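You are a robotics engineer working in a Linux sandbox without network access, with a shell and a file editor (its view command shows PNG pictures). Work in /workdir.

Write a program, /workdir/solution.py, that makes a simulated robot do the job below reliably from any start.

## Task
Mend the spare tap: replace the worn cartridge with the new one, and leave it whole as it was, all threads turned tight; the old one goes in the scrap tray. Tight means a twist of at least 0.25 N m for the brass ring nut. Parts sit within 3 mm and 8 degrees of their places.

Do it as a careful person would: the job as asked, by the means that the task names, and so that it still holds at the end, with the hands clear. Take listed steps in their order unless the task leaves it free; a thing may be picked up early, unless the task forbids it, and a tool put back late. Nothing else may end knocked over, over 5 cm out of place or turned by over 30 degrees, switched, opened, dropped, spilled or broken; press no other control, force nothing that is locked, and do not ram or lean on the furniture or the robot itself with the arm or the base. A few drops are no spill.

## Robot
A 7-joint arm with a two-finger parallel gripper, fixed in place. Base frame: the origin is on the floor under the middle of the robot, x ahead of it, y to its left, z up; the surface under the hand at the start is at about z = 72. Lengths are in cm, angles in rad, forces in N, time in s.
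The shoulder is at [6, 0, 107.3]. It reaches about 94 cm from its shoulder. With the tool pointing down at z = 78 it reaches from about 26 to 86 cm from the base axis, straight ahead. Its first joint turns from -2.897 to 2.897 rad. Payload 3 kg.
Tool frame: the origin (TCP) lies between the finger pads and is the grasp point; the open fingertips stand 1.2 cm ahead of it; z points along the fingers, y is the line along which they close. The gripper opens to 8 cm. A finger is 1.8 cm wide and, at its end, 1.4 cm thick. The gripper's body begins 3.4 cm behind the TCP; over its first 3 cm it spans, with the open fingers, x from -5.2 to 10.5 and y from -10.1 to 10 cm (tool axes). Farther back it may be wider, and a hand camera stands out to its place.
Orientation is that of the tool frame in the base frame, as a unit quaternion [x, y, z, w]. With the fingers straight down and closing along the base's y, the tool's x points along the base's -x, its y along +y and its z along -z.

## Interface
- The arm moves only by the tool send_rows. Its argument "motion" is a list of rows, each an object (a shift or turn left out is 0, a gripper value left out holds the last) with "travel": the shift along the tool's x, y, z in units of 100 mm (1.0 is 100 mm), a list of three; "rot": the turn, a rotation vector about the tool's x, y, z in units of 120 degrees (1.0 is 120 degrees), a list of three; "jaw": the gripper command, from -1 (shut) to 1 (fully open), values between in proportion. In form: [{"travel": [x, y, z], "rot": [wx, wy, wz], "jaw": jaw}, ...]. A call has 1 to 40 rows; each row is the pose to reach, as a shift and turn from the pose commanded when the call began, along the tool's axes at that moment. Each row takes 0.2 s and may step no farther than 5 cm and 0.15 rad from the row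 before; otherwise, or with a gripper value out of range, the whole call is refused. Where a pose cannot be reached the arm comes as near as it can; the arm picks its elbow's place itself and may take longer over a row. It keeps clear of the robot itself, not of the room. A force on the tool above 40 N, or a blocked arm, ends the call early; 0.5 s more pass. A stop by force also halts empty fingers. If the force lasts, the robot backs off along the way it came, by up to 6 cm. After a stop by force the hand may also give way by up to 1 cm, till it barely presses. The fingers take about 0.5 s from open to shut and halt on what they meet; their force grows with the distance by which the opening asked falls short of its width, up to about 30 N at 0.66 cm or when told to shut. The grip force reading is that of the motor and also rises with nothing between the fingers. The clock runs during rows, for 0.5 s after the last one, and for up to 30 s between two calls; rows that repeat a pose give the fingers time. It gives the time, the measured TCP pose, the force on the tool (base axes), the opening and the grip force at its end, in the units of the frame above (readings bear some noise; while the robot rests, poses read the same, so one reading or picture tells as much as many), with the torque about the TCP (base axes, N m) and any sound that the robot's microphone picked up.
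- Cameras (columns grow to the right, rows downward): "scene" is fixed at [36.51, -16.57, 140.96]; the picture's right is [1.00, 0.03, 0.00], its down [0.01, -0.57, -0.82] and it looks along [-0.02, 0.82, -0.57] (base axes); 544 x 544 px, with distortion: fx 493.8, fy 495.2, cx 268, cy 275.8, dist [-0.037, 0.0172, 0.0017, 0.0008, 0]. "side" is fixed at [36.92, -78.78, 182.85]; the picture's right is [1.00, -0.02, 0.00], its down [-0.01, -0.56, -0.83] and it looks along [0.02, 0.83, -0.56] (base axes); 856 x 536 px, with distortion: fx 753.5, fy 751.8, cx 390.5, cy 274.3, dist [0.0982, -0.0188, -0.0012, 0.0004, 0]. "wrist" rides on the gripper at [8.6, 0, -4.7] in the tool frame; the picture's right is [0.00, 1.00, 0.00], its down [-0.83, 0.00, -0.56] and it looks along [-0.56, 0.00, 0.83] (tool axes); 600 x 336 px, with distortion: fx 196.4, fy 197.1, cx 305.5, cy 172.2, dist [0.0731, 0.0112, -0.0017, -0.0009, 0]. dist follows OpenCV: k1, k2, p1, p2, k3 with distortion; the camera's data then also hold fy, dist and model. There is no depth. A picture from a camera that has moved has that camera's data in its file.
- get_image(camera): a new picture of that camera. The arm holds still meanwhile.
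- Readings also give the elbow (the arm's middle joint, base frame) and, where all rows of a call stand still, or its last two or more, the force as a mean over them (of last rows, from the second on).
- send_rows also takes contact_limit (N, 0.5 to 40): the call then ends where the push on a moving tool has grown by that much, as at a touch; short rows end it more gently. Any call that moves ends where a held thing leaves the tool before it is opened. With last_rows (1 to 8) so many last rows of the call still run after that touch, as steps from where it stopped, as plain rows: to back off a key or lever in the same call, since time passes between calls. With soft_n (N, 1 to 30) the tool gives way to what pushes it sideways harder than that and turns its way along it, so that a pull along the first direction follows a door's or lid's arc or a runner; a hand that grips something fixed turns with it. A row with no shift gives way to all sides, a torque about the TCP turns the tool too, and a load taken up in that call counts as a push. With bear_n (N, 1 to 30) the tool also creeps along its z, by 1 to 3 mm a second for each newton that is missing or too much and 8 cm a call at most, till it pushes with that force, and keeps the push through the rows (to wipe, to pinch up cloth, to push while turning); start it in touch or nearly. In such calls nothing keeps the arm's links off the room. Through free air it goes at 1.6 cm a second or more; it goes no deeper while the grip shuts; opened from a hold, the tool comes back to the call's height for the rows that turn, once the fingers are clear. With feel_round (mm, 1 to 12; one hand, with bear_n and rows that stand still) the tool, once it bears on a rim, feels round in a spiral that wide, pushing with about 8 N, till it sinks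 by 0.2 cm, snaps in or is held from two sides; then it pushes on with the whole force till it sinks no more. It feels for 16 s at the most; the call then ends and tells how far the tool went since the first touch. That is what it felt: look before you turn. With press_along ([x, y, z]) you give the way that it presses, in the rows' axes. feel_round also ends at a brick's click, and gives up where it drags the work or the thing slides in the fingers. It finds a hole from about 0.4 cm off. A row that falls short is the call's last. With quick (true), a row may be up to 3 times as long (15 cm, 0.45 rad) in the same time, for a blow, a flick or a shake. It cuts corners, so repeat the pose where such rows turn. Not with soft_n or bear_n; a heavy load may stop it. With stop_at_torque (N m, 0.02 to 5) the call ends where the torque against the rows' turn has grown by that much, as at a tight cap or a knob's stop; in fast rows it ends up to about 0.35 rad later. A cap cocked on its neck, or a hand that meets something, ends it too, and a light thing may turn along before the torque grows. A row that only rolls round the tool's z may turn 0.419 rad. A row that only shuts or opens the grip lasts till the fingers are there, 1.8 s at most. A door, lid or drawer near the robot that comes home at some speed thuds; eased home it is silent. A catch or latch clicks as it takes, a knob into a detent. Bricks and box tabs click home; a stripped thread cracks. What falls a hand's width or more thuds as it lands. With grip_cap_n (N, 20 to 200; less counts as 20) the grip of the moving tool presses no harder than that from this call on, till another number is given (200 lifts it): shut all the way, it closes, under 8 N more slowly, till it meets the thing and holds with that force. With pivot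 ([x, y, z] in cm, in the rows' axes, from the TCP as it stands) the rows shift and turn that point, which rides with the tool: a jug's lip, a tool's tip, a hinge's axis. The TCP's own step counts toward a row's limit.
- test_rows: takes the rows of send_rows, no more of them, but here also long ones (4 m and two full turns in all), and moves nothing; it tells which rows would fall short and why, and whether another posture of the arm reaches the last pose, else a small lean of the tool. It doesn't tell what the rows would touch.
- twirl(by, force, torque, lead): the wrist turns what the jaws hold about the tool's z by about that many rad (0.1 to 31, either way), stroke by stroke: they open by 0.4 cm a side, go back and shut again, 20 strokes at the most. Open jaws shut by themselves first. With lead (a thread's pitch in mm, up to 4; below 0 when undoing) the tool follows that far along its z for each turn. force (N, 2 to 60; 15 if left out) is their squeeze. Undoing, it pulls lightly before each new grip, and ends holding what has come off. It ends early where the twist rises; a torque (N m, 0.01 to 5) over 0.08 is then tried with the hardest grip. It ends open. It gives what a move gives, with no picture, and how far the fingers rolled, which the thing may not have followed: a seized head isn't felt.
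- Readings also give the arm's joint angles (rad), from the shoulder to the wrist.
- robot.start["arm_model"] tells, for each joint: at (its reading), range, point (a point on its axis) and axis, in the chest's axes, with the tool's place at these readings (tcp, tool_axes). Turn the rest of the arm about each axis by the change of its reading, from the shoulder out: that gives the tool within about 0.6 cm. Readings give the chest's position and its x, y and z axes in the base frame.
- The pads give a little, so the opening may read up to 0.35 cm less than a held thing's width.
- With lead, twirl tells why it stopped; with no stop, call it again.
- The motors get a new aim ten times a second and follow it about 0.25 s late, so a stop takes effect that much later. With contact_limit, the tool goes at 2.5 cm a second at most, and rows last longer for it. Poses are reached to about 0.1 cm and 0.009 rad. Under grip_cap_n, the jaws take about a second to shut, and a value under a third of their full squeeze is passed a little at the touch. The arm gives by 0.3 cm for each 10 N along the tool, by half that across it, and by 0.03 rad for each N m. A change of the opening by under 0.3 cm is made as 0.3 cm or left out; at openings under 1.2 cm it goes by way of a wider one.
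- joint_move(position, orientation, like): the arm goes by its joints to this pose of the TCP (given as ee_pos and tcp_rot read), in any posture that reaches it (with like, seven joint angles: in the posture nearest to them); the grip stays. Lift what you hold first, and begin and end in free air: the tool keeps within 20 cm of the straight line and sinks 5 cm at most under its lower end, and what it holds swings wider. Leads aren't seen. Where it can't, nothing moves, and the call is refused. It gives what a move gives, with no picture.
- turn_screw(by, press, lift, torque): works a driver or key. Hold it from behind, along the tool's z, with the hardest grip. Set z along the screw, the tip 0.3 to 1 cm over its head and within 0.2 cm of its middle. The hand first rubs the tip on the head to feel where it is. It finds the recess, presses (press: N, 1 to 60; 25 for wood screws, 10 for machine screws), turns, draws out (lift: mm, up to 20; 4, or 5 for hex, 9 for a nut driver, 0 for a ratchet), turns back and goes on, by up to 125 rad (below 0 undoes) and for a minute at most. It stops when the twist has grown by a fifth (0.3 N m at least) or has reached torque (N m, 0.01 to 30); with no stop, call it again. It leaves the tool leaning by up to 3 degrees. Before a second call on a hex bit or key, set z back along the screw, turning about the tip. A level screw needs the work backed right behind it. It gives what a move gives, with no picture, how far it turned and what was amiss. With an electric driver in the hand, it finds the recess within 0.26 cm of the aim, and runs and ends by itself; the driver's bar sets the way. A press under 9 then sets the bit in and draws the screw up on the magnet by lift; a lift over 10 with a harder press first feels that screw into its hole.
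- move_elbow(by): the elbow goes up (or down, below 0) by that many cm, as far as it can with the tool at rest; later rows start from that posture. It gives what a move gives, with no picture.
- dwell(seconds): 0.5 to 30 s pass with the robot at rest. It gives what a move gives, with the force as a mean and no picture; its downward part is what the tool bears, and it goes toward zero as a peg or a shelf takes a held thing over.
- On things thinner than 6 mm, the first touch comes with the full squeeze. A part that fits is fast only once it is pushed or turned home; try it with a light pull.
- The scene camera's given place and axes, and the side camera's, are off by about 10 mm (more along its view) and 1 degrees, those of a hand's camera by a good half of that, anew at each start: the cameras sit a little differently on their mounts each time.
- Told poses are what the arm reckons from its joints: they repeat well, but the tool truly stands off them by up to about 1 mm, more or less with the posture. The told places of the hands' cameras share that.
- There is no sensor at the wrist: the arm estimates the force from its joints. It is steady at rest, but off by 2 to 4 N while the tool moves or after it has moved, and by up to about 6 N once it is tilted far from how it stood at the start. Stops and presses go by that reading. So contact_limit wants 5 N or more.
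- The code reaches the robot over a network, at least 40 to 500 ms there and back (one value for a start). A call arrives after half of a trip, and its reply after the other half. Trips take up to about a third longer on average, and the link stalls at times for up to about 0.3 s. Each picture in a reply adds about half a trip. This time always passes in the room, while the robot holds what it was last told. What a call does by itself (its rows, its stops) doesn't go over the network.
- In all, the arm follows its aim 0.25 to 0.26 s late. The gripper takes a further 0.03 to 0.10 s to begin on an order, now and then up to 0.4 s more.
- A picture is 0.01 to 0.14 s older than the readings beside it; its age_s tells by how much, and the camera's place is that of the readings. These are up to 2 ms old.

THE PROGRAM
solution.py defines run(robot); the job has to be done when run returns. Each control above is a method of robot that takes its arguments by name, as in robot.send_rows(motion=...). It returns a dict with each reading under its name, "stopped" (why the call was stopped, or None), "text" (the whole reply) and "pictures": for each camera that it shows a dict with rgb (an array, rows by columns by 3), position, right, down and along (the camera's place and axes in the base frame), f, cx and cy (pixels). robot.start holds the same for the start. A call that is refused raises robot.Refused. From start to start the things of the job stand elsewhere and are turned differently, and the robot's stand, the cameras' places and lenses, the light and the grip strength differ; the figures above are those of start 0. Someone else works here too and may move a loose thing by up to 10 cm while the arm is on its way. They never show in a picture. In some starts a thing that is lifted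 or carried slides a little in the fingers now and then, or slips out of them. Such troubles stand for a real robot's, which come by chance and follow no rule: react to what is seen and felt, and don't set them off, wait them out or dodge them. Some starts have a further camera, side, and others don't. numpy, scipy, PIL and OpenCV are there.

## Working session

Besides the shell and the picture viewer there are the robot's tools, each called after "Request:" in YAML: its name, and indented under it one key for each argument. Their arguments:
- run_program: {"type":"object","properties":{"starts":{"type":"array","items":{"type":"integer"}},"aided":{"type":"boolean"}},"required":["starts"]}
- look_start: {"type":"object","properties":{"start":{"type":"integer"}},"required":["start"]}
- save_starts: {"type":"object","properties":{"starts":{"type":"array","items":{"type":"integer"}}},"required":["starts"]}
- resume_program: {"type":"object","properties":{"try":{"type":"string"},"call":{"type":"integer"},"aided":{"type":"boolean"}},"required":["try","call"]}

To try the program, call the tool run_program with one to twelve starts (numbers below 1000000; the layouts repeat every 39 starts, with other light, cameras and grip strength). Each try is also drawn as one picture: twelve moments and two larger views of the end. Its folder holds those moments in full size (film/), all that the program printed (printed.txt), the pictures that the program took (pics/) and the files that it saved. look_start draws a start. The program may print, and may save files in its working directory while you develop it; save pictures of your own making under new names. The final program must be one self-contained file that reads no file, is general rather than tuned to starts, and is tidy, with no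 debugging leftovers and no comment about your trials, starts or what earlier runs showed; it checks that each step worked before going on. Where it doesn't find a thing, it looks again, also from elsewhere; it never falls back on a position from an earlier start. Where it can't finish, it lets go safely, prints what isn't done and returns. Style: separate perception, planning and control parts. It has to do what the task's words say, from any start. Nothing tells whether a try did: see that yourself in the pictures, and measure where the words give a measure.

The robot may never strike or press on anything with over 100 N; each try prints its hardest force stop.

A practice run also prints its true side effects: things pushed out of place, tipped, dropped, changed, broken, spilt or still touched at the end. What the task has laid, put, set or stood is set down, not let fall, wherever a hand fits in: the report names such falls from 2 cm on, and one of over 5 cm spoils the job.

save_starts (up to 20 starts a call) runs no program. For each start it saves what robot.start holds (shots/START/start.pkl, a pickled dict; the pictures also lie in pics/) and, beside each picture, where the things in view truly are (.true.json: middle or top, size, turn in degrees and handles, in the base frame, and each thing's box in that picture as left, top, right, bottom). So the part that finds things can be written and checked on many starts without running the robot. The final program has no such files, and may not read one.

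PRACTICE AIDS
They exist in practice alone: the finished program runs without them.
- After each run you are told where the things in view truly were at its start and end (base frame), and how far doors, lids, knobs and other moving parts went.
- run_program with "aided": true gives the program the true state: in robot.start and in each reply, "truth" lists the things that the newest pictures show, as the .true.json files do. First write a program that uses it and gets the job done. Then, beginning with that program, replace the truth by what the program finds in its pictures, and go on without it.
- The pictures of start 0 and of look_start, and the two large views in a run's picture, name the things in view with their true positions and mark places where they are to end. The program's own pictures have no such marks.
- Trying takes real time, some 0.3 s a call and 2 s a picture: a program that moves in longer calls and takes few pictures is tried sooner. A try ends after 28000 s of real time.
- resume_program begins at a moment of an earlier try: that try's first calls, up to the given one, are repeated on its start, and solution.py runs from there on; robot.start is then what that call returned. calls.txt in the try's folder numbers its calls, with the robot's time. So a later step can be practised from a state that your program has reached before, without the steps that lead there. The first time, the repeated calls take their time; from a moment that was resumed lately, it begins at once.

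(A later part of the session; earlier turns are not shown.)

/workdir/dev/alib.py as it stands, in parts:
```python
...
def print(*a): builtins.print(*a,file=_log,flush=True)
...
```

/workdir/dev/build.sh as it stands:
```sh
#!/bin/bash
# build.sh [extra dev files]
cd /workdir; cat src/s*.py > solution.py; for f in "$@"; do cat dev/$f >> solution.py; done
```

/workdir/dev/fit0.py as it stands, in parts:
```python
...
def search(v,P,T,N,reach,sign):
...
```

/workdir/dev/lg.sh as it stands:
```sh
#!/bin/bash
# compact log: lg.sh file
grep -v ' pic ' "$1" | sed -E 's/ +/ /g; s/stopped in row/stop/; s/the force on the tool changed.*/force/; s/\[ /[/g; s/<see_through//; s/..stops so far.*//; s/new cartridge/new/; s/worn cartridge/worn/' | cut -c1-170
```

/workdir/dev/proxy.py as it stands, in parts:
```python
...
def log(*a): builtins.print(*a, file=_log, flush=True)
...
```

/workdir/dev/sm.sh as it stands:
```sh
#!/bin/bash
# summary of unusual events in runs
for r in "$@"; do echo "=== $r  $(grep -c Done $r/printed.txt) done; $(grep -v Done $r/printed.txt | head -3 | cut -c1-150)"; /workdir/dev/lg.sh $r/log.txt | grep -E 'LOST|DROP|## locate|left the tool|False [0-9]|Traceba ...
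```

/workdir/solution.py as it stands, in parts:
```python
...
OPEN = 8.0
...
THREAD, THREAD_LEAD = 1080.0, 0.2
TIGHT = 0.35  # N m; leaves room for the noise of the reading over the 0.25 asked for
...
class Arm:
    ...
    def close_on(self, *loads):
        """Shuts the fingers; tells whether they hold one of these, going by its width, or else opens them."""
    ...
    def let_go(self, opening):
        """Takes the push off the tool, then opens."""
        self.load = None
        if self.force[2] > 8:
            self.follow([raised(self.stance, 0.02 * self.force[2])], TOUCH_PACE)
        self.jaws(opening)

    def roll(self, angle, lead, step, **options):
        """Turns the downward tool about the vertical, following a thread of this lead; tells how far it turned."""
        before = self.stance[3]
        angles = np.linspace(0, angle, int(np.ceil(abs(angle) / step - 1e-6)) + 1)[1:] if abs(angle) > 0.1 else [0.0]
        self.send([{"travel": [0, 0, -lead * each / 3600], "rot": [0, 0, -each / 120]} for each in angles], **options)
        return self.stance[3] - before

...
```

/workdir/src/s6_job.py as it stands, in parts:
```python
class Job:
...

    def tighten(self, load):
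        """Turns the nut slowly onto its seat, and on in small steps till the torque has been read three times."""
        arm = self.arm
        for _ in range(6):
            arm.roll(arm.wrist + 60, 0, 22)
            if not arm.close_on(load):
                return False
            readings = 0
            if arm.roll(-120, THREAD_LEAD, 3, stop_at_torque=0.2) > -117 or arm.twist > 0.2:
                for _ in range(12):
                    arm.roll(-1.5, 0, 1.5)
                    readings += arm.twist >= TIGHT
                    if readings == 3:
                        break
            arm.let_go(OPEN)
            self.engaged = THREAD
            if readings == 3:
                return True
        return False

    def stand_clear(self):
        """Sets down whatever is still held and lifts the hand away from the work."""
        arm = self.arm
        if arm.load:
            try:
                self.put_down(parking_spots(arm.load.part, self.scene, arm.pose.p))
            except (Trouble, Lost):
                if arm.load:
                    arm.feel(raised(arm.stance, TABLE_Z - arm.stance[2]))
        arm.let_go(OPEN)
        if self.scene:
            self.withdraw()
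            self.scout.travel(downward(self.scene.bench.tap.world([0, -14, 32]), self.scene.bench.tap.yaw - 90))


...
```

```bash
cd /workdir && cat src/s4_plan.py
```

```text
class Scene:
    """What is known: the bench, the parts on the tap and the poses of the parts that lie about."""

    def __init__(self, bench):
        self.bench = bench
        self.stack = [WORN, NUT, DOME, LEVER]
        self.loose = {}
        self.bare = []
        self.rib_seen = False

    def home(self, part):
        return self.bench.tap @ standing(part.seat * UP, part.key or 0.0)

    def fixtures(self):
        return [self.bench.tap.world(cloud) for cloud in (TAP_BODY, SPOUT, LEAFLET)]

    def clouds(self, without=None):
        poses = {**{part: self.home(part) for part in self.stack}, **self.loose}
        return [pose.world(part.fine.points) for part, pose in poses.items() if part is not without]

    def in_tray(self, part):
        return part in self.loose and TRAY.inset(self.bench.tray.local(self.loose[part].world(part.centre))) > 1.5


# ----------------------------------------------------------------------------------------------
# Planning
#
# A stance is a pose of the tool as six numbers: x, y, z, the azimuth of the camera's side of the
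# hand, the pitch that lifts the camera, and the roll. A grip is the tool's pose in a part's frame.
# ----------------------------------------------------------------------------------------------

SHOULDER = np.array([6.0, 0.0, 107.3])
WRIST_BACK, WRIST_ASIDE, ARM_LENGTH = 21.0, 8.8, 71.6
WRIST_ZERO, WRIST_LOW, WRIST_HIGH = 184.0, -184.0, 104.0
OPEN = 8.0
CLEARANCE = 2.5
APPROACH = 7.0
GREATEST_DROP = 1.6
TABLE_SPOTS = lattice([-2.0, -13, 9, -24, 20], [-19.5, -27.0], [0.0])
MAT_SPOTS = np.array([[-21.0, -7, 0], [-21, 2, 0], [-17, -8.5, 0]])


def tool_axes(angles):
    return Rotation.from_euler("ZYX", np.multiply(angles, [1, -1, 1]) + [0, 0, 180], degrees=True).as_matrix()


def frame_of(stance):
    return Pose(stance[:3], tool_axes(stance[3:]))


def stance_of(pose, wrist=(WRIST_LOW + WRIST_HIGH) / 2):
    """The stance for a pose, wound so that the wrist's last joint comes nearest to `wrist`."""
    azimuth, pitch, roll = Rotation.from_matrix(pose.R).as_euler("ZYX", degrees=True)
    near = azimuth_of(pose.p - SHOULDER) + WRIST_ZERO - wrist
    return np.r_[pose.p, near + wrap(azimuth - near), -pitch, wrap(roll - 180)]


def downward(point, azimuth):
    return stance_of(Pose(point, tool_axes([azimuth, 0, 0])))


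def overhead(bearing):
    """A stance high over the table, at this bearing from the shoulder."""
    return downward(SHOULDER + 55 * heading(bearing) + 3 * UP, bearing + WRIST_ZERO)


def backed(stance, by):
    """The stance drawn back along the tool."""
    return stance - np.r_[by * frame_of(stance).R[:, 2], 0, 0, 0]


def raised(stance, by):
    return stance + np.r_[by * UP, 0, 0, 0]


def spaced(stances, shift, angle, most=None):
    """Stances evenly along a way, from end to end, at most this far apart or at `most` so many."""
    change = np.abs(np.diff(stances, axis=0))
    steps = np.maximum(np.linalg.norm(change[:, :3], axis=1) / shift, change[:, 3:].sum(1) / angle)
    marks = np.r_[0, np.cumsum(steps + 1e-6)]
    even = np.linspace(0, marks[-1], min(int(np.ceil(marks[-1])) + 1, most or np.inf))
    return np.column_stack([np.interp(even, marks, column) for column in np.transpose(stances)])


def wrist_angle(stance):
    return azimuth_of(stance[:3] - SHOULDER) + WRIST_ZERO - stance[3]


def overstretch(stance):
    """How much longer the arm would have to be for this stance."""
    along = frame_of(stance).R[:, 2]
    to_shoulder = SHOULDER - stance[:3] + WRIST_BACK * along
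    aside = to_shoulder - (to_shoulder @ along) * along
    return np.linalg.norm(to_shoulder - WRIST_ASIDE * unit(aside)) - ARM_LENGTH


def reachable(stance, spare=0.5):
    return overstretch(stance) < -spare and WRIST_LOW < wrist_angle(stance) < WRIST_HIGH


def approachable(stance, spare):
    """Whether the arm gets along the tool's axis to a stance with this much length to spare."""
    return reachable(stance, spare) and reachable(backed(stance, APPROACH), spare)


def drawn_in(stance):
    """The stance, brought towards the robot as far as needed to reach it."""
    for _ in range(3):
        stance = stance - np.r_[max(overstretch(stance), 0) * heading(azimuth_of(stance[:3] - SHOULDER)), 0, 0, 0]
    return stance


class Relief:
    """The heights of everything on the table: `tight` as they are, `wide` with room all round.

    `gaps` tells how far it is from each place to the nearest thing that stands there.
    """

    CELL, HALF = 0.25, 60.0

    def __init__(self, scene, without=None):
        self.frame = scene.bench.mat
        steps = span(self.HALF, self.CELL)
        heights = scene.bench.ground(self.frame.world(lattice(steps, steps, [0.0]))).reshape(len(steps), -1)
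        points = np.vstack(scene.fixtures() + scene.clouds(without))
        np.maximum.at(heights, self.cells(points), points[:, 2])
        self.tight, self.wide = (cv2.dilate(heights, disc(size)) for size in (5, 15))
        self.gaps = self.CELL * cv2.distanceTransform((heights < MAT_Z + 0.5).astype(np.uint8), cv2.DIST_L2, 5)

    def cells(self, points):
        local = np.clip(self.frame.local(points)[..., :2], -self.HALF, self.HALF)
        index = np.rint((local + self.HALF) / self.CELL).astype(int)
        return index[..., 0], index[..., 1]

    def rise(self, stances, body, heights):
        """How far the tool must rise from each stance for the body to be clear of the heights."""
        stances = np.atleast_2d(stances)
        points = body @ tool_axes(stances[:, 3:]).transpose(0, 2, 1) + stances[:, None, :3]
        return (heights[self.cells(points)] - points[..., 2]).max(1)

    def route(self, start, goal, opening, load):
        """Stances that lead from `start` to over `goal`, clear of everything; a load is kept low.

        The hand stands upright for any larger turn, which keeps the wrist from its limits.
        """
        body, level = hand(opening), max(start[2], goal[2])
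        if load:
            body, level = np.vstack([body, load.points]), min(start[2], goal[2])
        corners = [start, goal]
        if abs(goal[3] - start[3]) > 30:
            corners[1:1] = [np.r_[stance[:4], 0, 0] for stance in corners]
        way = spaced(corners, 1.0, 4.0)
        way[:, 2] = level
        way = np.vstack([way, goal])
        for _ in range(2):
            way = np.array([drawn_in(stance) for stance in way])
            way[:, 2] += np.maximum(self.rise(way, body, self.wide) + CLEARANCE, 0)
        way[:-1, 2] = maximum_filter1d(way[:-1, 2], 3)
        return way


@dataclass(eq=False)
class Load:
    """A part and how the fingers take it: the grip, its width there and the opening to come in with."""

    part: Part
    grip: Pose
    width: float
    opening: float = OPEN

    @property
    def points(self):
        return self.grip.local(self.part.coarse.points)


def opening_for(width):
    return min(width + 3.1, OPEN)


def with_room(load, pose, relief):
    """The load with an opening that lets the hand come along its own axis and close on it, or None."""
    stance, points = stance_of(pose @ load.grip), load.grip.local(load.part.fine.points)
    backs = np.linspace(0, APPROACH, 5)
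    if gap_to_hand(points, load.width + 0.7) < 0.05:
        return None
    for opening in (opening_for(load.width), load.width + 1.4):
        if (relief.rise([backed(stance, by) for by in backs], hand(opening, load.width), relief.tight).max() <= 0
                and min(gap_to_hand(points + by * UP, opening) for by in backs) > 0.25):
            return replace(load, opening=opening)
    return None


def fitting_load(part, scene):
    """The best way to take a part that stands upright for fitting, or None if there is none."""
    pose, (height, width) = scene.loose[part], part.hold
    if pose.tilt > 5:
        return None
    options = []
    for side in part.sides:
        grip = Pose(height * UP, tool_axes([side, 0, 0]))
        pick, fit = stance_of(pose @ grip), fitting_stance(part, grip, scene)
        if reachable(pick) and abs(wrist_angle(fit)) < 125:
            turned = 0 if part.keyed else abs(wrap(side))
            options.append((abs(wrist_angle(pick)) + abs(wrist_angle(fit)) + 2 * turned, side, grip))
    relief = Relief(scene, part)
    loads = (with_room(Load(part, grip, width), pose, relief) for *_, grip in sorted(options))
    return next(filter(None, loads), None)


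def fitting_stance(part, grip, scene):
    """Where the tool stands when the part, held in this grip, is home."""
    home = scene.home(part)
    if not part.keyed:
        home = standing(home.p, scene.bench.tap.yaw - 90 - grip.yaw)
    return stance_of(home @ grip)


def parking_spots(part, scene, near):
    """Bare places with room for the part, the handiest first: near, off the mat and not by the table's edge."""
    def cost(spot):
        depth = scene.bench.mat.local(spot)[1]
        return np.linalg.norm((spot - near)[:2]) + 15 * (depth > -12) + 30 * (depth < -22)

    others = np.vstack(scene.clouds(part) + scene.fixtures()[:2])
    return sorted((spot for spot in scene.bare if reachable(downward(spot + 4 * UP, 0), 2.0)
                   and np.linalg.norm((others - spot)[:, :2], axis=1).min() > part.radius + 3.5), key=cost)


def tray_spots(scene):
    return list(scene.bench.tray.world([[0, 0, 0], [0, -1, 0], [1, -1, 0], [0, -2, 0]]))


@dataclass
class Landing:
    """Where to let a part go: the stance, the part's pose there and how far it is off the ground."""

    stance: np.ndarray
    pose: Pose
    drop: float


def landings(load, pitch, azimuths, spots, scene, relief):
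    """Ways to set down a held part with the tool at this pitch, in the order of the spots."""
    points, body = load.points, hand(opening_for(load.width), load.width)
    for spot, azimuth in product(spots, azimuths):
        axes = tool_axes([azimuth, pitch, 0])
        point = spot - axes @ load.grip.local(load.part.centre)
        stance = stance_of(Pose(at_height(point, scene.bench.ground(spot) - (points @ axes[2]).min()), axes))
        on_the_level = relief.rise(stance, points, relief.tight)[0] < 0.05
        drop = max(relief.rise(stance, body, relief.tight)[0] + 0.1, 0)
        stance = raised(stance, drop)
        if on_the_level and drop < GREATEST_DROP and approachable(stance, 1 + abs(pitch) / 20):
            yield Landing(stance, frame_of(stance) @ load.grip.inverse(), drop)


def any_grips(part, pose):
    """Grips across a part as it lies, each with the tool's lean to the part and its stance."""
    leans = np.arange(-180, 180, 7.5)
    for (x, height, width), side in product(part.other_holds, range(0, 360, 15)):
        for lean, axes in zip(leans, tool_axes(lattice([side], leans, [0]))):
            grip = Pose(np.array([x, 0, height]), axes)
            tool = pose @ grip
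            if tool.R[2, 2] < -0.55 and abs(tool.R[2, 1]) < 0.45 and approachable(stance := stance_of(tool), 0.7):
                yield Load(part, grip, width), lean, stance


def tilt_cost(part, before, after):
    """How good it is to leave a part at this tilt; None if it would be no use."""
    if after <= part.steady:
        return 60 * after / part.steady
    if before > 115 and 75 <= after <= 92:
        return 200 + abs(after - 85)
    return 400 + abs(after - before) if abs(after - before) < 16 else None


def leads_on(pose):
    """Whether a part left like this points where the wrist can go to stand it up."""
    return not 60 < pose.tilt < 120 or -140 < wrist_angle(downward(pose.p, azimuth_of(pose.R[:, 2]))) < 80


def shifts(part, scene, spots, upright):
    """Ways to move a part to one of the spots, the best first, as (load, landings).

    If it is to be `upright`, the hand pitches between taking it and setting it down. One that
    lies on its head gets only as far as its side in one go.
    """
    pose, relief = scene.loose[part], Relief(scene, part)
    pitches = np.arange(-30, 86, 7.5)
    ups = tool_axes(lattice([0], pitches, [0]))[:, 2]
    options = []
    for load, lean, pick in any_grips(part, pose):
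        effort = 0.5 * abs(pick[4]) + 3 * abs(pick[5]) + 0.05 * abs(wrist_angle(pick))
        effort += np.sum((load.grip.p - part.centre) ** 2) + 3 * max(overstretch(pick) + 6, 0)
        heights = load.points @ ups.T
        for pitch, top_heavy in zip(pitches, heights.mean(0) - heights.min(0)):
            tilt = abs(wrap(pitch - lean))
            cost = tilt_cost(part, pose.tilt, tilt) if upright else 3 * min(tilt, abs(tilt - 90))
            if cost is not None:
                options.append((cost + effort + 10 * top_heavy + 0.3 * abs(pitch) + 2 * max(pitch - 60, 0), load, pitch))
    roomy = {}
    for _, load, pitch in sorted(options, key=lambda option: option[0]):
        if load not in roomy:
            roomy[load] = with_room(load, pose, relief)
        if roomy[load]:
            turns = [15, 180, -15, 45] if pitch > 10 else [-90, -45, -135, 180, 0, 45]
            found = landings(load, pitch, scene.bench.mat.yaw + np.array(turns), spots, scene, relief)
            found = list(islice((each for each in found if leads_on(each.pose) or not upright), 15))
            if found:
                yield roomy[load], sorted(found, key=lambda landing: round(landing.drop, 1))[:4]


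def pushes(points, bench, relief):
    """Level shifts that take these points into the open and within reach, the best first."""
    def gaps(push):
        return relief.gaps[relief.cells(points + push)]

    def worth(push):
        strain = overstretch(downward(points.mean(0) + push + 2 * UP, 0))
        return min(gaps(push).min(), 5) + min(gaps(push).mean(), 7) - max(strain + 6, 0)

    def free(push):
        narrowest = min(gaps(share * push).min() for share in np.linspace(0.1, 1, 10))
        return (narrowest >= min(gaps(0).min() - 0.3, 0.5) and bench.within(points + push, 5).all()
                and bench.ground(points + push).mean() < bench.ground(points).mean() + 0.05)

    options = (length * heading(azimuth) for length in (3, 6, 9) for azimuth in range(0, 360, 15))
    return sorted(filter(free, options), key=worth, reverse=True)


def nudges(part, scene):
    """Ways to push a part that can't be gripped with the shut fingers, as the first and last stance."""
    pose, relief, body = scene.loose[part], Relief(scene, part), hand(0)
    points, middle = pose.world(part.coarse.points), pose.world(part.centre)
    backs = np.linspace(0, APPROACH, 5)
    for push in pushes(points, scene.bench, relief):
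        way = unit(push)
        in_line = points[np.abs((points - middle) @ np.cross(UP, way)) < 1.5]
        rear = at_height(middle - ((middle - in_line) @ way).max() * way, points[:, 2].min() + 1.5)
        for pitch, lead, side in product((0, 20, -20, 40), (1.7, 2.4, 3.3), (0, 180, 90, -90, 45, -45, 135, -135)):
            first = stance_of(Pose(rear - lead * way, tool_axes([azimuth_of(way) + side, pitch, 0])))
            along = first + np.outer(np.linspace(0, 1, 8), np.r_[push + 0.5 * way, 0, 0, 0])
            lift = relief.rise([*along, *(backed(first, by) for by in backs)], body, relief.tight).max() + 0.2
            first, last = raised(first, lift), raised(along[-1], lift)
            if (lift < 1.4 and first[2] < in_line[:, 2].max() + 0.4 and approachable(first, 0.7) and reachable(last)
                    and min(gap_to_hand(frame_of(first).local(points) + by * UP, 0) for by in backs) > 0.3):
                yield first, last
                break
```

```bash
cd /workdir && dev/build.sh proxy.py && python -c "import ast;ast.parse(open('solution.py').read())" && wc -l solution.py
```

```text
1665 solution.py
```

Request:
run_program:
  starts: [62,72,73,74,75,76]
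  aided: true

```text
start 62: the program ran to its end; ended at 463 s after 189 calls; force stops 0; side effects: none; picture: runs/037_start62/film.png
truly, at the start (base frame, cm): new cartridge middle [33.0, 76.2, 76.5], turned -20.0 degrees; chrome dome middle [47.7, 67.5, 85.5], turned -45.0 degrees; chrome lever middle [50.6, 64.7, 89.0], turned -45.0 degrees; scrap tray top [58.7, 48.1, 73.4], turned -45.0 degrees
truly, at the end (base frame, cm): new cartridge middle [47.5, 67.6, 85.7], turned -47.0 degrees; chrome dome middle [47.6, 67.6, 85.5], turned -46.0 degrees; chrome lever middle [50.5, 64.7, 89.0], turned -46.0 degrees; worn cartridge middle [58.7, 48.1, 76.9], turned 0.0 degrees; scrap tray top [58.7, 48.1, 73.4], turned -45.0 degrees; spare tap middle [51.3, 63.9, 79.3], turned -46.0 degrees; green work board middle [49.2, 66.1, 72.5], turned -45.0 degrees; scrap tray middle [58.7, 48.1, 74.1], turned -45.0 degrees
Done: take off the lever
Done: take off the dome
Done: take off the ring nut
Done: put the worn cartridge in the scrap tray
Done: fit the new cartridge
Done: fit the ring nut
Done: fit the dome
Done: fit the lever

start 72: the program ran to its end; ended at 523 s after 219 calls; force stops 0; side effects: none; picture: runs/037_start72/film.png
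truly, at the start (base frame, cm): new cartridge middle [41.6, 71.6, 76.5], turned -148.0 degrees; chrome dome middle [51.3, 64.0, 85.5], turned -45.0 degrees; chrome lever middle [54.1, 61.1, 89.0], turned -45.0 degrees; scrap tray top [62.2, 44.5, 73.4], turned -45.0 degrees; scrap tray middle [62.2, 44.5, 74.1], turned -45.0 degrees
truly, at the end (base frame, cm): new cartridge middle [51.1, 64.0, 85.7], turned -45.0 degrees; chrome dome middle [51.2, 64.0, 85.5], turned -46.0 degrees; chrome lever middle [54.0, 61.1, 89.0], turned -45.0 degrees; worn cartridge middle [62.3, 44.5, 76.9], turned -1.0 degrees; scrap tray top [62.2, 44.5, 73.4], turned -45.0 degrees; spare tap middle [54.8, 60.3, 79.3], turned -45.0 degrees; green work board middle [52.7, 62.6, 72.5], turned -45.0 degrees; scrap tray middle [62.2, 44.5, 74.1], turned -45.0 degrees
Done: take off the lever
Done: take off the dome
Done: take off the ring nut
Done: put the worn cartridge in the scrap tray
Done: fit the new cartridge
Done: fit the ring nut
Done: fit the dome
Done: fit the lever

start 73: the program ran to its end; ended at 433 s after 155 calls; force stops 0; side effects: none; picture: runs/037_start73/film.png
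truly, at the start (base frame, cm): new cartridge middle [45.9, 68.0, 76.5], turned 13.0 degrees; chrome dome middle [54.8, 60.5, 85.5], turned -45.0 degrees; chrome lever middle [57.7, 57.6, 89.0], turned -45.0 degrees; scrap tray top [65.8, 41.0, 73.4], turned -45.0 degrees
truly, at the end (base frame, cm): new cartridge middle [54.6, 60.6, 85.7], turned -46.0 degrees; chrome dome middle [54.7, 60.6, 85.5], turned -40.0 degrees; chrome lever middle [57.6, 57.7, 89.0], turned -46.0 degrees; worn cartridge middle [65.9, 41.0, 76.9], turned 0.0 degrees; scrap tray top [65.8, 41.0, 73.4], turned -45.0 degrees; spare tap middle [58.4, 56.8, 79.3], turned -46.0 degrees; green work board middle [56.2, 59.0, 72.5], turned -45.0 degrees; scrap tray middle [65.8, 41.0, 74.1], turned -45.0 degrees
Done: take off the lever
Done: take off the dome
Done: take off the ring nut
Done: put the worn cartridge in the scrap tray
Done: fit the new cartridge
Done: fit the ring nut
Done: fit the dome
Done: fit the lever

start 74: the program ran to its end; ended at 509 s after 207 calls; force stops 0; side effects: none; picture: runs/037_start74/film.png
truly, at the start (base frame, cm): new cartridge middle [38.7, 75.6, 76.5], turned -115.0 degrees; chrome dome middle [47.7, 67.5, 85.5], turned -45.0 degrees; chrome lever middle [50.6, 64.7, 89.0], turned -45.0 degrees; scrap tray top [58.7, 48.1, 73.4], turned -45.0 degrees
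truly, at the end (base frame, cm): new cartridge middle [47.7, 67.6, 85.7], turned -47.0 degrees; chrome dome middle [47.7, 67.6, 85.5], turned -47.0 degrees; chrome lever middle [50.5, 64.7, 89.0], turned -47.0 degrees; worn cartridge middle [58.9, 48.0, 76.9], turned 0.0 degrees; scrap tray top [58.7, 48.1, 73.4], turned -45.0 degrees; spare tap middle [51.3, 63.8, 79.3], turned -47.0 degrees; green work board middle [49.2, 66.1, 72.5], turned -45.0 degrees; scrap tray middle [58.7, 48.1, 74.1], turned -45.0 degrees
Done: take off the lever
Done: take off the dome
Done: take off the ring nut
Done: put the worn cartridge in the scrap tray
Done: fit the new cartridge
Done: fit the ring nut
Done: fit the dome
Done: fit the lever

start 75: the program ran to its end; ended at 550 s after 214 calls; force stops 0; side effects: none; picture: runs/037_start75/film.png
truly, at the start (base frame, cm): new cartridge middle [38.2, 68.8, 76.5], turned 15.0 degrees; chrome dome middle [47.7, 60.5, 85.5], turned -45.0 degrees; chrome lever middle [50.6, 57.6, 89.0], turned -45.0 degrees; scrap tray top [58.7, 41.0, 73.4], turned -45.0 degrees
truly, at the end (base frame, cm): new cartridge middle [47.5, 60.4, 85.7], turned -45.0 degrees; chrome dome middle [47.5, 60.5, 85.5], turned -45.0 degrees; chrome lever middle [50.4, 57.6, 89.0], turned -46.0 degrees; worn cartridge middle [59.0, 41.1, 76.9], turned 0.0 degrees; scrap tray top [58.7, 41.0, 73.4], turned -45.0 degrees; spare tap middle [51.2, 56.8, 79.3], turned -46.0 degrees; green work board middle [49.2, 59.0, 72.5], turned -45.0 degrees; scrap tray middle [58.7, 41.0, 74.1], turned -45.0 degrees; tap leaflet middle [61.5, 80.3, 85.3], turned -44.0 degrees
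Done: take off the lever
Done: take off the dome
Done: take off the ring nut
Done: put the worn cartridge in the scrap tray
Done: fit the new cartridge
Done: fit the ring nut
Done: fit the dome
Done: fit the lever

start 76: the program ran to its end; ended at 475 s after 190 calls; force stops 0; side effects: none; picture: runs/037_start76/film.png
truly, at the start (base frame, cm): new cartridge middle [35.7, 62.2, 76.5], turned -20.0 degrees; chrome dome middle [47.7, 53.4, 85.5], turned -45.0 degrees; chrome lever middle [50.6, 50.5, 89.0], turned -45.0 degrees; scrap tray top [58.7, 33.9, 73.4], turned -45.0 degrees
truly, at the end (base frame, cm): new cartridge middle [47.6, 53.4, 85.7], turned -46.0 degrees; chrome dome middle [47.7, 53.5, 85.5], turned -45.0 degrees; chrome lever middle [50.6, 50.7, 89.0], turned -45.0 degrees; worn cartridge middle [58.8, 33.9, 76.9], turned 0.0 degrees; scrap tray top [58.7, 34.0, 73.4], turned -45.0 degrees; spare tap middle [51.4, 49.8, 79.3], turned -45.0 degrees; green work board middle [49.2, 52.0, 72.5], turned -45.0 degrees; scrap tray middle [58.7, 34.0, 74.1], turned -45.0 degrees
Done: take off the lever
Done: take off the dome
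Done: take off the ring nut
Done: put the worn cartridge in the scrap tray
Done: fit the new cartridge
Done: fit the ring nut
Done: fit the dome
Done: fit the lever
```

```bash
cd /workdir; for s in 62 72 73; do echo == $s; dev/lg.sh runs/037_start$s/log.txt | grep -E 'tighten|twirl' | cut -c1-150; done; dev/sm.sh runs/037_start*
```

```text
== 62
135 t359 twirl<screw_down<install n0 [0.02 -0.03 86.06] [134 1 0] q3 -4 q7 102 F[-1 1 0] w 7.23 ['fingers rolled: 17.279', 'strokes: 7']
136 t361 roll<tighten<screw_down n8 [-0.03 0.05 86.03] [297 -1 0] q3 19 q7 -53 F[0 0 -1] w 7.23 Tz 0.00 
137 t363 jaws<close_on<tighten n3 [-0.01 -0.02 86.05] [296 -1 0] q3 19 q7 -53 F[-4 -3 1] w 4.80 Tz -0.01 
138 t371 roll<tighten<screw_down n40 [0.02 -0.01 86. ] [202 0 -1] q3 5 q7 37 F[-2 -2 0] w 4.80 off[-0. -0.01 0.05] tilt 0 Tz -0.06 stop 32: the torque
139 t372 roll<tighten<screw_down n1 [0.02 -0.01 86. ] [201 0 -1] q3 5 q7 39 F[0 0 0] w 4.80 off[-0. -0.01 0.05] tilt 0 Tz 0.20 
140 t373 roll<tighten<screw_down n1 [0. -0.01 86. ] [200 0 0] q3 5 q7 40 F[0 -1 0] w 4.80 off[-0.01 -0.02 0.05] tilt 0 Tz 0.22 
141 t374 roll<tighten<screw_down n1 [-0.01 -0.02 86. ] [198 0 0] q3 5 q7 41 F[-1 1 0] w 4.80 off[-0.03 -0.02 0.05] tilt 0 Tz 0.30 
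142 t374 roll<tighten<screw_down n1 [-0.02 -0.03 86.01] [197 0 0] q3 5 q7 43 F[0 -1 1] w 4.80 off[-0.04 -0.03 0.06] tilt 0 Tz 0.25 
143 t375 roll<tighten<screw_down n1 [-0.03 -0.04 86.01] [195 1 0] q3 4 q7 44 F[-4 -3 3] w 4.77 off[-0.06 -0.02 0.06] tilt 0 Tz 0.11 
144 t376 roll<tighten<screw_down n1 [0. 0.02 86.01] [193 1 0] q3 4 q7 46 F[-2 1 0] w 4.74 off[0.01 -0.03 0.06] tilt 0 Tz 0.05 
145 t377 roll<tighten<screw_down n1 [-0.02 -0. 86. ] [192 1 0] q3 4 q7 47 F[0 -2 2] w 4.74 off[-0.02 -0.04 0.05] tilt 0 Tz -0.03 
146 t378 roll<tighten<screw_down n1 [-0.02 -0. 86. ] [191 1 0] q3 4 q7 49 F[0 -1 1] w 4.70 off[-0.02 -0.04 0.05] tilt 0 Tz -0.02 
147 t379 roll<tighten<screw_down n1 [-0.02 -0.02 85.99] [190 1 0] q3 4 q7 50 F[0 1 1] w 4.70 off[0.06 -0.01 0.04] tilt 0 Tz 0.33 
148 t380 roll<tighten<screw_down n1 [-0.03 -0.02 85.99] [188 1 0] q3 3 q7 51 F[-3 0 0] w 4.70 off[0.05 -0.02 0.04] tilt 0 Tz 0.50 
149 t381 roll<tighten<screw_down n1 [-0.03 -0.02 85.98] [187 0 0] q3 3 q7 53 F[0 4 -1] w 4.70 off[0.06 -0.03 0.03] tilt 0 Tz 0.58 
150 t382 roll<tighten<screw_down n1 [-0.03 -0. 85.98] [185 1 0] q3 3 q7 54 F[0 1 -1] w 4.70 off[0.07 -0.04 0.03] tilt 0 Tz 0.39 
151 t383 jaws<let_go<tighten n3 [0.05 0.03 85.98] [185 1 0] q3 3 q7 54 F[-2 -1 0] w 8.00 Tz 0.03 
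== 72
135 t376 twirl<screw_down<install n0 [0.04 0.08 85.99] [134 0 1] q3 -5 q7 99 F[1 1 2] w 7.35 ['fingers rolled: 17.279', 'strokes: 7']
136 t378 roll<tighten<screw_down n8 [-0.05 0.09 86.05] [294 1 0] q3 19 q7 -52 F[0 1 2] w 7.35 Tz -0.08 
137 t380 jaws<close_on<tighten n3 [-0.05 0.07 86.04] [293 1 0] q3 19 q7 -52 F[-1 1 2] w 4.73 Tz -0.07 
138 t382 roll<tighten<screw_down n40 [-0.05 0.07 86.03] [279 1 0] q3 17 q7 -38 F[2 2 2] w 4.73 off[0.02 -0.02 -0.02] tilt 0 Tz -0.21 stop 6: the torqu
139 t383 roll<tighten<screw_down n1 [-0.04 0.08 86.03] [277 1 0] q3 17 q7 -36 F[1 0 1] w 4.73 off[0.01 -0.01 -0.02] tilt 0 Tz -0.08 
140 t384 roll<tighten<screw_down n1 [-0.04 0.08 86.03] [276 0 0] q3 17 q7 -35 F[0 0 2] w 4.73 off[0.01 -0.01 -0.02] tilt 0 Tz -0.12 
141 t384 roll<tighten<screw_down n1 [-0.04 0.08 86.03] [274 1 0] q3 16 q7 -34 F[-1 -1 4] w 4.73 off[0.01 -0.01 -0.02] tilt 0 Tz -0.06 
142 t385 roll<tighten<screw_down n1 [-0.04 0.08 86.03] [273 0 0] q3 16 q7 -32 F[2 -1 2] w 4.73 off[0.02 -0.01 -0.02] tilt 0 Tz 0.01 
143 t386 roll<tighten<screw_down n1 [-0.04 0.08 86.03] [271 0 0] q3 16 q7 -31 F[-1 1 1] w 4.73 off[0.02 -0.01 -0.02] tilt 0 Tz 0.06 
144 t387 roll<tighten<screw_down n1 [-0.04 0.08 86.03] [270 0 0] q3 16 q7 -29 F[0 2 2] w 4.73 off[0.01 -0.02 -0.02] tilt 0 Tz -0.11 
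145 t388 roll<tighten<screw_down n1 [-0.04 0.08 86.03] [268 0 0] q3 15 q7 -28 F[2 1 2] w 4.73 off[0.01 -0.02 -0.02] tilt 0 Tz -0.07 
146 t389 roll<tighten<screw_down n1 [-0.04 0.08 86.03] [267 0 0] q3 15 q7 -27 F[2 2 2] w 4.73 off[0.01 -0.01 -0.02] tilt 0 Tz -0.11 
147 t390 roll<tighten<screw_down n1 [-0.04 0.08 86.03] [265 0 0] q3 15 q7 -25 F[-1 2 2] w 4.73 off[0.01 -0.02 -0.02] tilt 0 Tz -0.07 
148 t391 roll<tighten<screw_down n1 [-0.04 0.08 86.03] [264 0 0] q3 15 q7 -24 F[2 1 2] w 4.73 off[0.01 -0.02 -0.02] tilt 0 Tz -0.12 
149 t392 roll<tighten<screw_down n1 [-0.04 0.08 86.03] [262 0 0] q3 15 q7 -22 F[0 -1 3] w 4.73 off[0.01 -0.02 -0.02] tilt 0 Tz -0.17 
150 t392 roll<tighten<screw_down n1 [-0.03 0.07 86.02] [261 0 0] q3 14 q7 -21 F[1 1 2] w 4.73 off[0. -0.02 -0.03] tilt 0 Tz -0.34 
151 t394 jaws<let_go<tighten n3 [-0.04 0.08 86.03] [261 0 0] q3 14 q7 -21 F[0 1 2] w 8.01 Tz -0.35 
152 t395 roll<tighten<screw_down n2 [-0.01 0.08 85.95] [300 0 -1] q3 20 q7 -59 F[0 0 1] w 8.01 Tz -0.10 
153 t397 jaws<close_on<tighten n3 [0.02 0.07 86.05] [300 0 -1] q3 20 q7 -58 F[0 -3 4] w 4.77 Tz -0.21 
154 t398 roll<tighten<screw_down n40 [0.02 0.07 86.05] [294 0 -1] q3 19 q7 -52 F[-1 -1 2] w 4.77 off[-0.04 -0. -0. ] tilt 0 Tz 0.02 stop 3: the torque
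155 t399 roll<tighten<screw_down n1 [0.02 0.07 86.05] [292 0 -1] q3 19 q7 -51 F[0 -1 3] w 4.77 off[-0.04 -0. -0. ] tilt 0 Tz -0.11 
156 t400 roll<tighten<screw_down n1 [0.02 0.07 86.05] [291 0 -1] q3 19 q7 -49 F[0 -4 4] w 4.77 off[-0.04 -0. -0. ] tilt 0 Tz -0.07 
157 t401 roll<tighten<screw_down n1 [0.01 0.06 86.05] [289 0 -1] q3 18 q7 -48 F[2 2 1] w 4.77 off[-0.04 -0.01 -0. ] tilt 0 Tz -0.24 
158 t402 roll<tighten<screw_down n1 [0.01 0.06 86.05] [288 0 -1] q3 18 q7 -46 F[2 2 1] w 4.77 off[-0.04 -0.01 -0. ] tilt 0 Tz -0.08 
159 t403 roll<tighten<screw_down n1 [0.01 0.06 86.04] [286 0 -1] q3 18 q7 -45 F[-1 -3 4] w 4.77 off[-0.04 -0.01 -0.01] tilt 0 Tz -0.13 
160 t404 roll<tighten<screw_down n1 [0.01 0.06 86.04] [284 0 -1] q3 18 q7 -43 F[0 1 2] w 4.77 off[-0.04 -0. -0.01] tilt 0 Tz -0.21 
161 t404 roll<tighten<screw_down n1 [0.01 0.06 86.04] [283 0 -1] q3 17 q7 -42 F[2 4 2] w 4.77 off[-0.04 -0. -0.01] tilt 0 Tz 0.08 
162 t405 roll<tighten<screw_down n1 [0.01 0.06 86.04] [281 0 -1] q3 17 q7 -41 F[-1 1 2] w 4.77 off[-0.04 -0. -0.01] tilt 0 Tz -0.17 
163 t406 roll<tighten<screw_down n1 [0.01 0.06 86.04] [280 0 -1] q3 17 q7 -39 F[0 1 2] w 4.77 off[-0.04 -0. -0.01] tilt 0 Tz -0.05 
164 t407 roll<tighten<screw_down n1 [0.01 0.06 86.04] [278 0 -1] q3 17 q7 -38 F[0 3 2] w 4.77 off[-0.03 -0. -0.01] tilt 0 Tz -0.03 
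165 t408 roll<tighten<screw_down n1 [0.01 0.06 86.04] [277 0 -1] q3 17 q7 -36 F[2 3 0] w 4.77 off[-0.03 -0. -0.01] tilt 0 Tz -0.13 
166 t409 roll<tighten<screw_down n1 [0.01 0.06 86.04] [275 0 -1] q3 16 q7 -35 F[0 2 2] w 4.77 off[-0.03 0. -0.01] tilt 0 Tz -0.21 
167 t410 jaws<let_go<tighten n3 [0.01 0.06 86.04] [275 1 0] q3 16 q7 -35 F[0 0 2] w 7.99 Tz -0.18 
168 t411 roll<tighten<screw_down n2 [0.04 0.04 86.03] [301 0 -1] q3 20 q7 -59 F[0 0 2] w 7.99 Tz -0.10 
169 t413 jaws<close_on<tighten n3 [0.04 0.05 86.05] [301 0 -1] q3 20 q7 -59 F[1 2 2] w 4.71 Tz -0.05 
170 t416 roll<tighten<screw_down n40 [0.01 0.04 86.03] [264 1 -1] q3 15 q7 -24 F[0 1 1] w 4.69 off[-0.05 -0. 0.08] tilt 0 Tz -0.17 stop 14: the torque
171 t417 roll<tighten<screw_down n1 [-0.01 0.05 86.02] [263 1 -1] q3 14 q7 -23 F[4 0 2] w 4.69 off[-0.03 -0.02 0.07] tilt 0 Tz 0.01 
172 t418 roll<tighten<screw_down n1 [-0.03 0.07 86.02] [261 1 0] q3 14 q7 -22 F[4 2 1] w 4.69 off[-0.01 -0.02 0.07] tilt 0 Tz -0.25 
173 t419 roll<tighten<screw_down n1 [-0.04 0.07 86.01] [260 1 0] q3 14 q7 -21 F[3 6 1] w 4.69 off[-0.1 -0.01 0.06] tilt 0 Tz -0.02 
174 t420 roll<tighten<screw_down n1 [-0.05 0.06 86.01] [259 1 0] q3 14 q7 -19 F[3 6 2] w 4.69 off[-0.1 -0.02 0.06] tilt 0 Tz -0.04 
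175 t421 roll<tighten<screw_down n1 [-0.05 0.06 86.02] [258 0 0] q3 14 q7 -18 F[3 4 4] w 4.69 off[-0.1 -0.01 0.07] tilt 0 Tz 0.15 
176 t422 roll<tighten<screw_down n1 [-0.08 0.06 86.02] [256 0 0] q3 14 q7 -17 F[0 2 2] w 4.69 off[-0.09 -0.04 0.07] tilt 0 Tz 0.31 
177 t423 roll<tighten<screw_down n1 [-0.08 0.06 86.02] [255 1 0] q3 13 q7 -15 F[4 7 2] w 4.69 off[-0.09 -0.03 0.07] tilt 0 Tz 0.45 
178 t424 roll<tighten<screw_down n1 [-0.08 0.06 86.02] [253 1 0] q3 13 q7 -14 F[0 4 1] w 4.69 off[-0.09 -0.03 0.07] tilt 0 Tz 0.58 
179 t424 roll<tighten<screw_down n1 [-0.08 0.05 86.02] [252 1 0] q3 13 q7 -13 F[0 4 1] w 4.69 off[-0.1 -0.03 0.07] tilt 0 Tz 0.57 
180 t427 jaws<let_go<tighten n3 [-0.08 0.03 86.01] [252 1 0] q3 13 q7 -12 F[2 1 1] w 7.99 Tz -0.26 
== 73
109 t328 twirl<screw_down<install n0 [-0.13 -0.1 86.06] [125 1 0] q3 -8 q7 103 F[2 0 1] w 7.33 ['fingers rolled: 17.453', 'strokes: 7']
110 t331 roll<tighten<screw_down n8 [-0.12 -0.02 86.05] [289 0 0] q3 18 q7 -51 F[1 -2 0] w 7.33 Tz -0.04 
111 t332 jaws<close_on<tighten n3 [-0.11 0.04 86.07] [288 0 0] q3 18 q7 -50 F[3 2 0] w 4.73 Tz -0.03 
112 t341 roll<tighten<screw_down n40 [-0.02 -0.04 86.01] [199 0 0] q3 4 q7 34 F[-2 1 4] w 4.70 off[-0.02 -0.03 0.06] tilt 0 Tz -0.02 stop 31: the torq
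113 t342 roll<tighten<screw_down n1 [-0.05 -0.05 86.01] [198 0 0] q3 4 q7 35 F[-3 -8 20] w 4.70 off[0.05 -0.01 0.06] tilt 0 Tz -0.17 
114 t343 roll<tighten<screw_down n1 [-0.06 -0.06 86.02] [196 0 0] q3 4 q7 36 F[2 0 1] w 4.70 off[0.03 -0.02 0.07] tilt 0 Tz 0.41 
115 t344 roll<tighten<screw_down n1 [-0.08 -0.06 86.01] [195 0 0] q3 4 q7 37 F[-4 -4 3] w 4.70 off[0.03 -0.04 0.06] tilt 0 Tz 0.42 
116 t346 roll<tighten<screw_down n1 [-0.1 -0.04 86.01] [194 1 0] q3 4 q7 39 F[-2 3 0] w 4.70 off[0. 0.03 0.06] tilt 0 Tz 0.51 
117 t348 jaws<let_go<tighten n3 [-0.1 -0.03 86. ] [193 0 0] q3 3 q7 39 F[0 -1 0] w 7.99 Tz 0.02 
=== runs/037_start62  8 done; 
 ## locate new at [-14.88 -8.57 0.01] yaw -132 tilt 0 | err [0.05 0.06 -0.04] yaw 1 tilt 0 rib True 4.7s
=== runs/037_start72  8 done; 
 ## locate new at [-12.11 -1.47 0.01] yaw 122 tilt 0 | err [-0.04 -0.11 -0.04] yaw 0 tilt 0 rib True 3.9s
 ## locate new at [-14.84 -8.5 0.01] yaw 60 tilt 0 | err [-0.1 -0.06 -0.04] yaw 0 tilt 0 rib True 4.0s
=== runs/037_start73  8 done; 
=== runs/037_start74  8 done; 
 ## locate new at [-12.02 -0.69 0.01] yaw 156 tilt 0 | err [0.04 -0.04 -0.04] yaw 1 tilt 0 rib True 4.1s
 ## locate new at [-14.91 -8.49 0.01] yaw 178 tilt 0 | err [0.1 -0.02 -0.04] yaw -1 tilt 0 rib True 4.0s
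 ## confirm LOST [18.49 69.24 72.95]
 ## locate ring nut at [-16.72 -15.77 -0.99] yaw 0 tilt 0 | err [0.17 0.01 -0.04] yaw 0 tilt 0 rib True 6.5s
=== runs/037_start75  8 done; 
 55 t131 travel<land<put_down n28 [-3.27 -2.87 93.27] [412 0 0] q3 34 q7 -160 F[0 -1 -3] w 0.00 off[2.15 3.41 6.12] tilt 18 stop 6: the held thing lef
 ## locate ring nut not loose rib True 2.8s
100 t220 travel<insert<install n16 [-10.32 -0.65 85.72] [273 0 0] q3 15 q7 -23 F[0 -2 -1] w 0.00 off[-0.79 0.85 6.32] tilt 0 stop 5: the held thing le
 ## locate new at [-11.46 -0.72 0.01] yaw -82 tilt 0 | err [0.03 -0.04 -0.04] yaw -1 tilt 0 rib True 3.9s
136 t307 travel<insert<install n26 [-16.86 -14.6 78.24] [225 0 0] q3 12 q7 37 F[-2 -2 -2] w 0.00 off[3.1 2.85 4.48] tilt 0 stop 7: the held thing left
 ## locate ring nut at [-19.64 -17.5 -0.99] yaw 0 tilt 0 | err [0.17 0.02 -0.04] yaw -0 tilt 0 rib True 3.1s
=== runs/037_start76  8 done; 
 19 t49 travel<land<put_down n21 [-0.13 -19.3 76.44] [315 0 0] q3 19 q7 -57 F[0 -3 0] w 0.00 off[-1.02 -3.86 2.67] tilt 0 stop 21: the held thing left
 ## locate lever at [1.79 -19.12 -0.99] yaw 28 tilt 0 | err [0.16 0.12 -0.04] yaw 0 tilt 0 rib True 7.1s
```

```bash
cd /workdir && cat > dev/tz.sh <<'EOF'
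#!/bin/bash
# torque readings while tightening
for r in "$@"; do echo -n "$r: "; grep -E 'tighten|twirl<' $r/log.txt | python3 -c "
import sys,re
out=[]
for l in sys.stdin:
    m=re.search(r'Tz (-?[\d.]+)',l); q=re.search(r'q7 (-?\d+)',l); w=re.search(r' w ([\d.]+)',l)
    if 'twirl<' in l: out.append('TW'+re.search(r'rolled: (-?[\d.]+)',l).group(1))
    elif 'close_on' in l: out.append('| grip(%s q%s)'%(m.group(1),q.group(1)))
    elif 'let_go' in l: out.append('open(%s)'%m.group(1))
    elif ' n40 ' in l: out.append('stop(q%s %s)'%(q.group(1),m.group(1)))
    elif ' n1 ' in l and m: out.append(m.group(1).replace('0.','.'))
print(' '.join(out))"; grep -E '## measure_tap' $r/log.txt | sed -E 's/.*yaw (-?[0-9.]+).*/\1/' | tr '\n' ' '; echo; done
EOF
chmod +x dev/tz.sh; dev/tz.sh runs/037_start*
```

```text
runs/037_start62: TW17.279 | grip(-0.01 q-53) stop(q37 -0.06) .20 .22 .30 .25 .11 .05 -.03 -.02 .33 .50 .58 .39 open(0.03)
-44.9 -44.9 -44.9 -44.9 -44.9 -44.9 -44.9 -45.7 -45.7 
runs/037_start72: TW17.279 | grip(-0.07 q-52) stop(q-38 -0.21) -.08 -.12 -.06 .01 .06 -.11 -.07 -.11 -.07 -.12 -.17 -.34 open(-0.35) | grip(-0.21 q-58) stop(q-52 0.02) -.11 -.07 -.24 -.08 -.13 -.21 .08 -.17 -.05 -.03 -.13 -.21 open(-0.18) | grip(-0.05 q-59) stop(q-24 -0.17) .01 -.25 -.02 -.04 .15 .31 .45 .58 .57 open(-0.26)
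-44.8 -44.8 -44.8 -44.7 -44.7 -44.7 -44.6 -45.3 -45.3 
runs/037_start73: TW17.453 | grip(-0.03 q-50) stop(q34 -0.02) -.17 .41 .42 .51 open(0.02)
-45.0 -45.0 -45.0 -44.9 -45.0 -44.9 -45.1 -45.6 -45.7 
runs/037_start74: TW17.279 | grip(-0.20 q-53) stop(q40 -0.14) .12 -.01 .19 .17 .41 .39 .33 .47 open(-0.20)
-44.9 -44.9 -44.9 -44.9 -44.9 -44.9 -45.0 -44.8 -46.5 -46.6 
runs/037_start75: TW17.453 | grip(0.07 q-46) stop(q36 -0.16) .21 .13 .17 .13 .48 .49 .10 .30 .40 open(-0.11)
-45.0 -45.1 -45.0 -45.0 -45.0 -45.0 -44.9 -44.5 -44.5 -44.5 -45.6 -45.6 
runs/037_start76: TW17.802 | grip(-0.01 q-43) stop(q-37 0.14) .09 .10 .22 .12 .24 .17 .09 -.08 .08 .15 .17 .22 open(-0.06) | grip(0.04 q-56) stop(q-37 0.11) .14 .04 .15 .15 .01 .04 .15 .10 .22 .23 .25 .24 open(0.24) | grip(0.13 q-56) stop(q-49 0.14) .64 .72 .78 open(0.04)
-45.0 -45.1 -45.0 -44.9 -44.9 -45.0 -45.0 -45.3 -45.4 
```

```bash
cd /workdir && cat dev/ed.py && cat > dev/e7.py <<'EOF'
import re
p='../src/s6_job.py'; s=open(p).read()
a=s.index('    def tighten(self, load):'); b=s.index('    def stand_clear(self):')
s=s[:a]+'''    def tighten(self, load):
        """Turns the nut on in small steps till the torque, less its reading at rest, has risen far enough."""
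        arm = self.arm
        for _ in range(3):
            at_rest = [arm.twist]
            arm.roll(arm.wrist + 80, 0, 22)
            at_rest.append(arm.twist)
            if not arm.close_on(load):
                return False
            zero, twists = np.mean([*at_rest, arm.twist]), [0.0] * 4
            while np.mean(twists[-4:]) < TIGHT and arm.wrist < 80 and len(twists) < 100:
                self.engaged -= arm.roll(-2, THREAD_LEAD, 2)
                twists.append(arm.twist - zero)
            arm.let_go(OPEN)
            self.engaged = min(self.engaged, THREAD)
            if np.mean(twists[-4:]) >= TIGHT:
                return True
        return False

'''+s[b:]
open(p,'w').write(s)
EOF
cd dev && python e7.py && cd .. && dev/build.sh proxy.py && awk 'length>120{print FILENAME": "FNR": "length}' src/*.py; python -m pyflakes solution.py 2>&1 | head
```

```text
def sub(f,a,b):
    f='/workdir/src/'+f; s=open(f).read(); assert s.count(a)==1,(f,s.count(a),a); open(f,'w').write(s.replace(a,b))
def cut(f,a,b,new):
    f='/workdir/src/'+f; s=open(f).read(); i=s.index(a); j=s.index(b,i) if b else len(s); open(f,'w').write(s[:i]+new+s[j:])
src/s3_parts.py: 134: 123
src/s4_plan.py: 301: 121
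src/s5_control.py: 181: 125
src/s6_job.py: 181: 121
python3.13: No module named pyflakes
```

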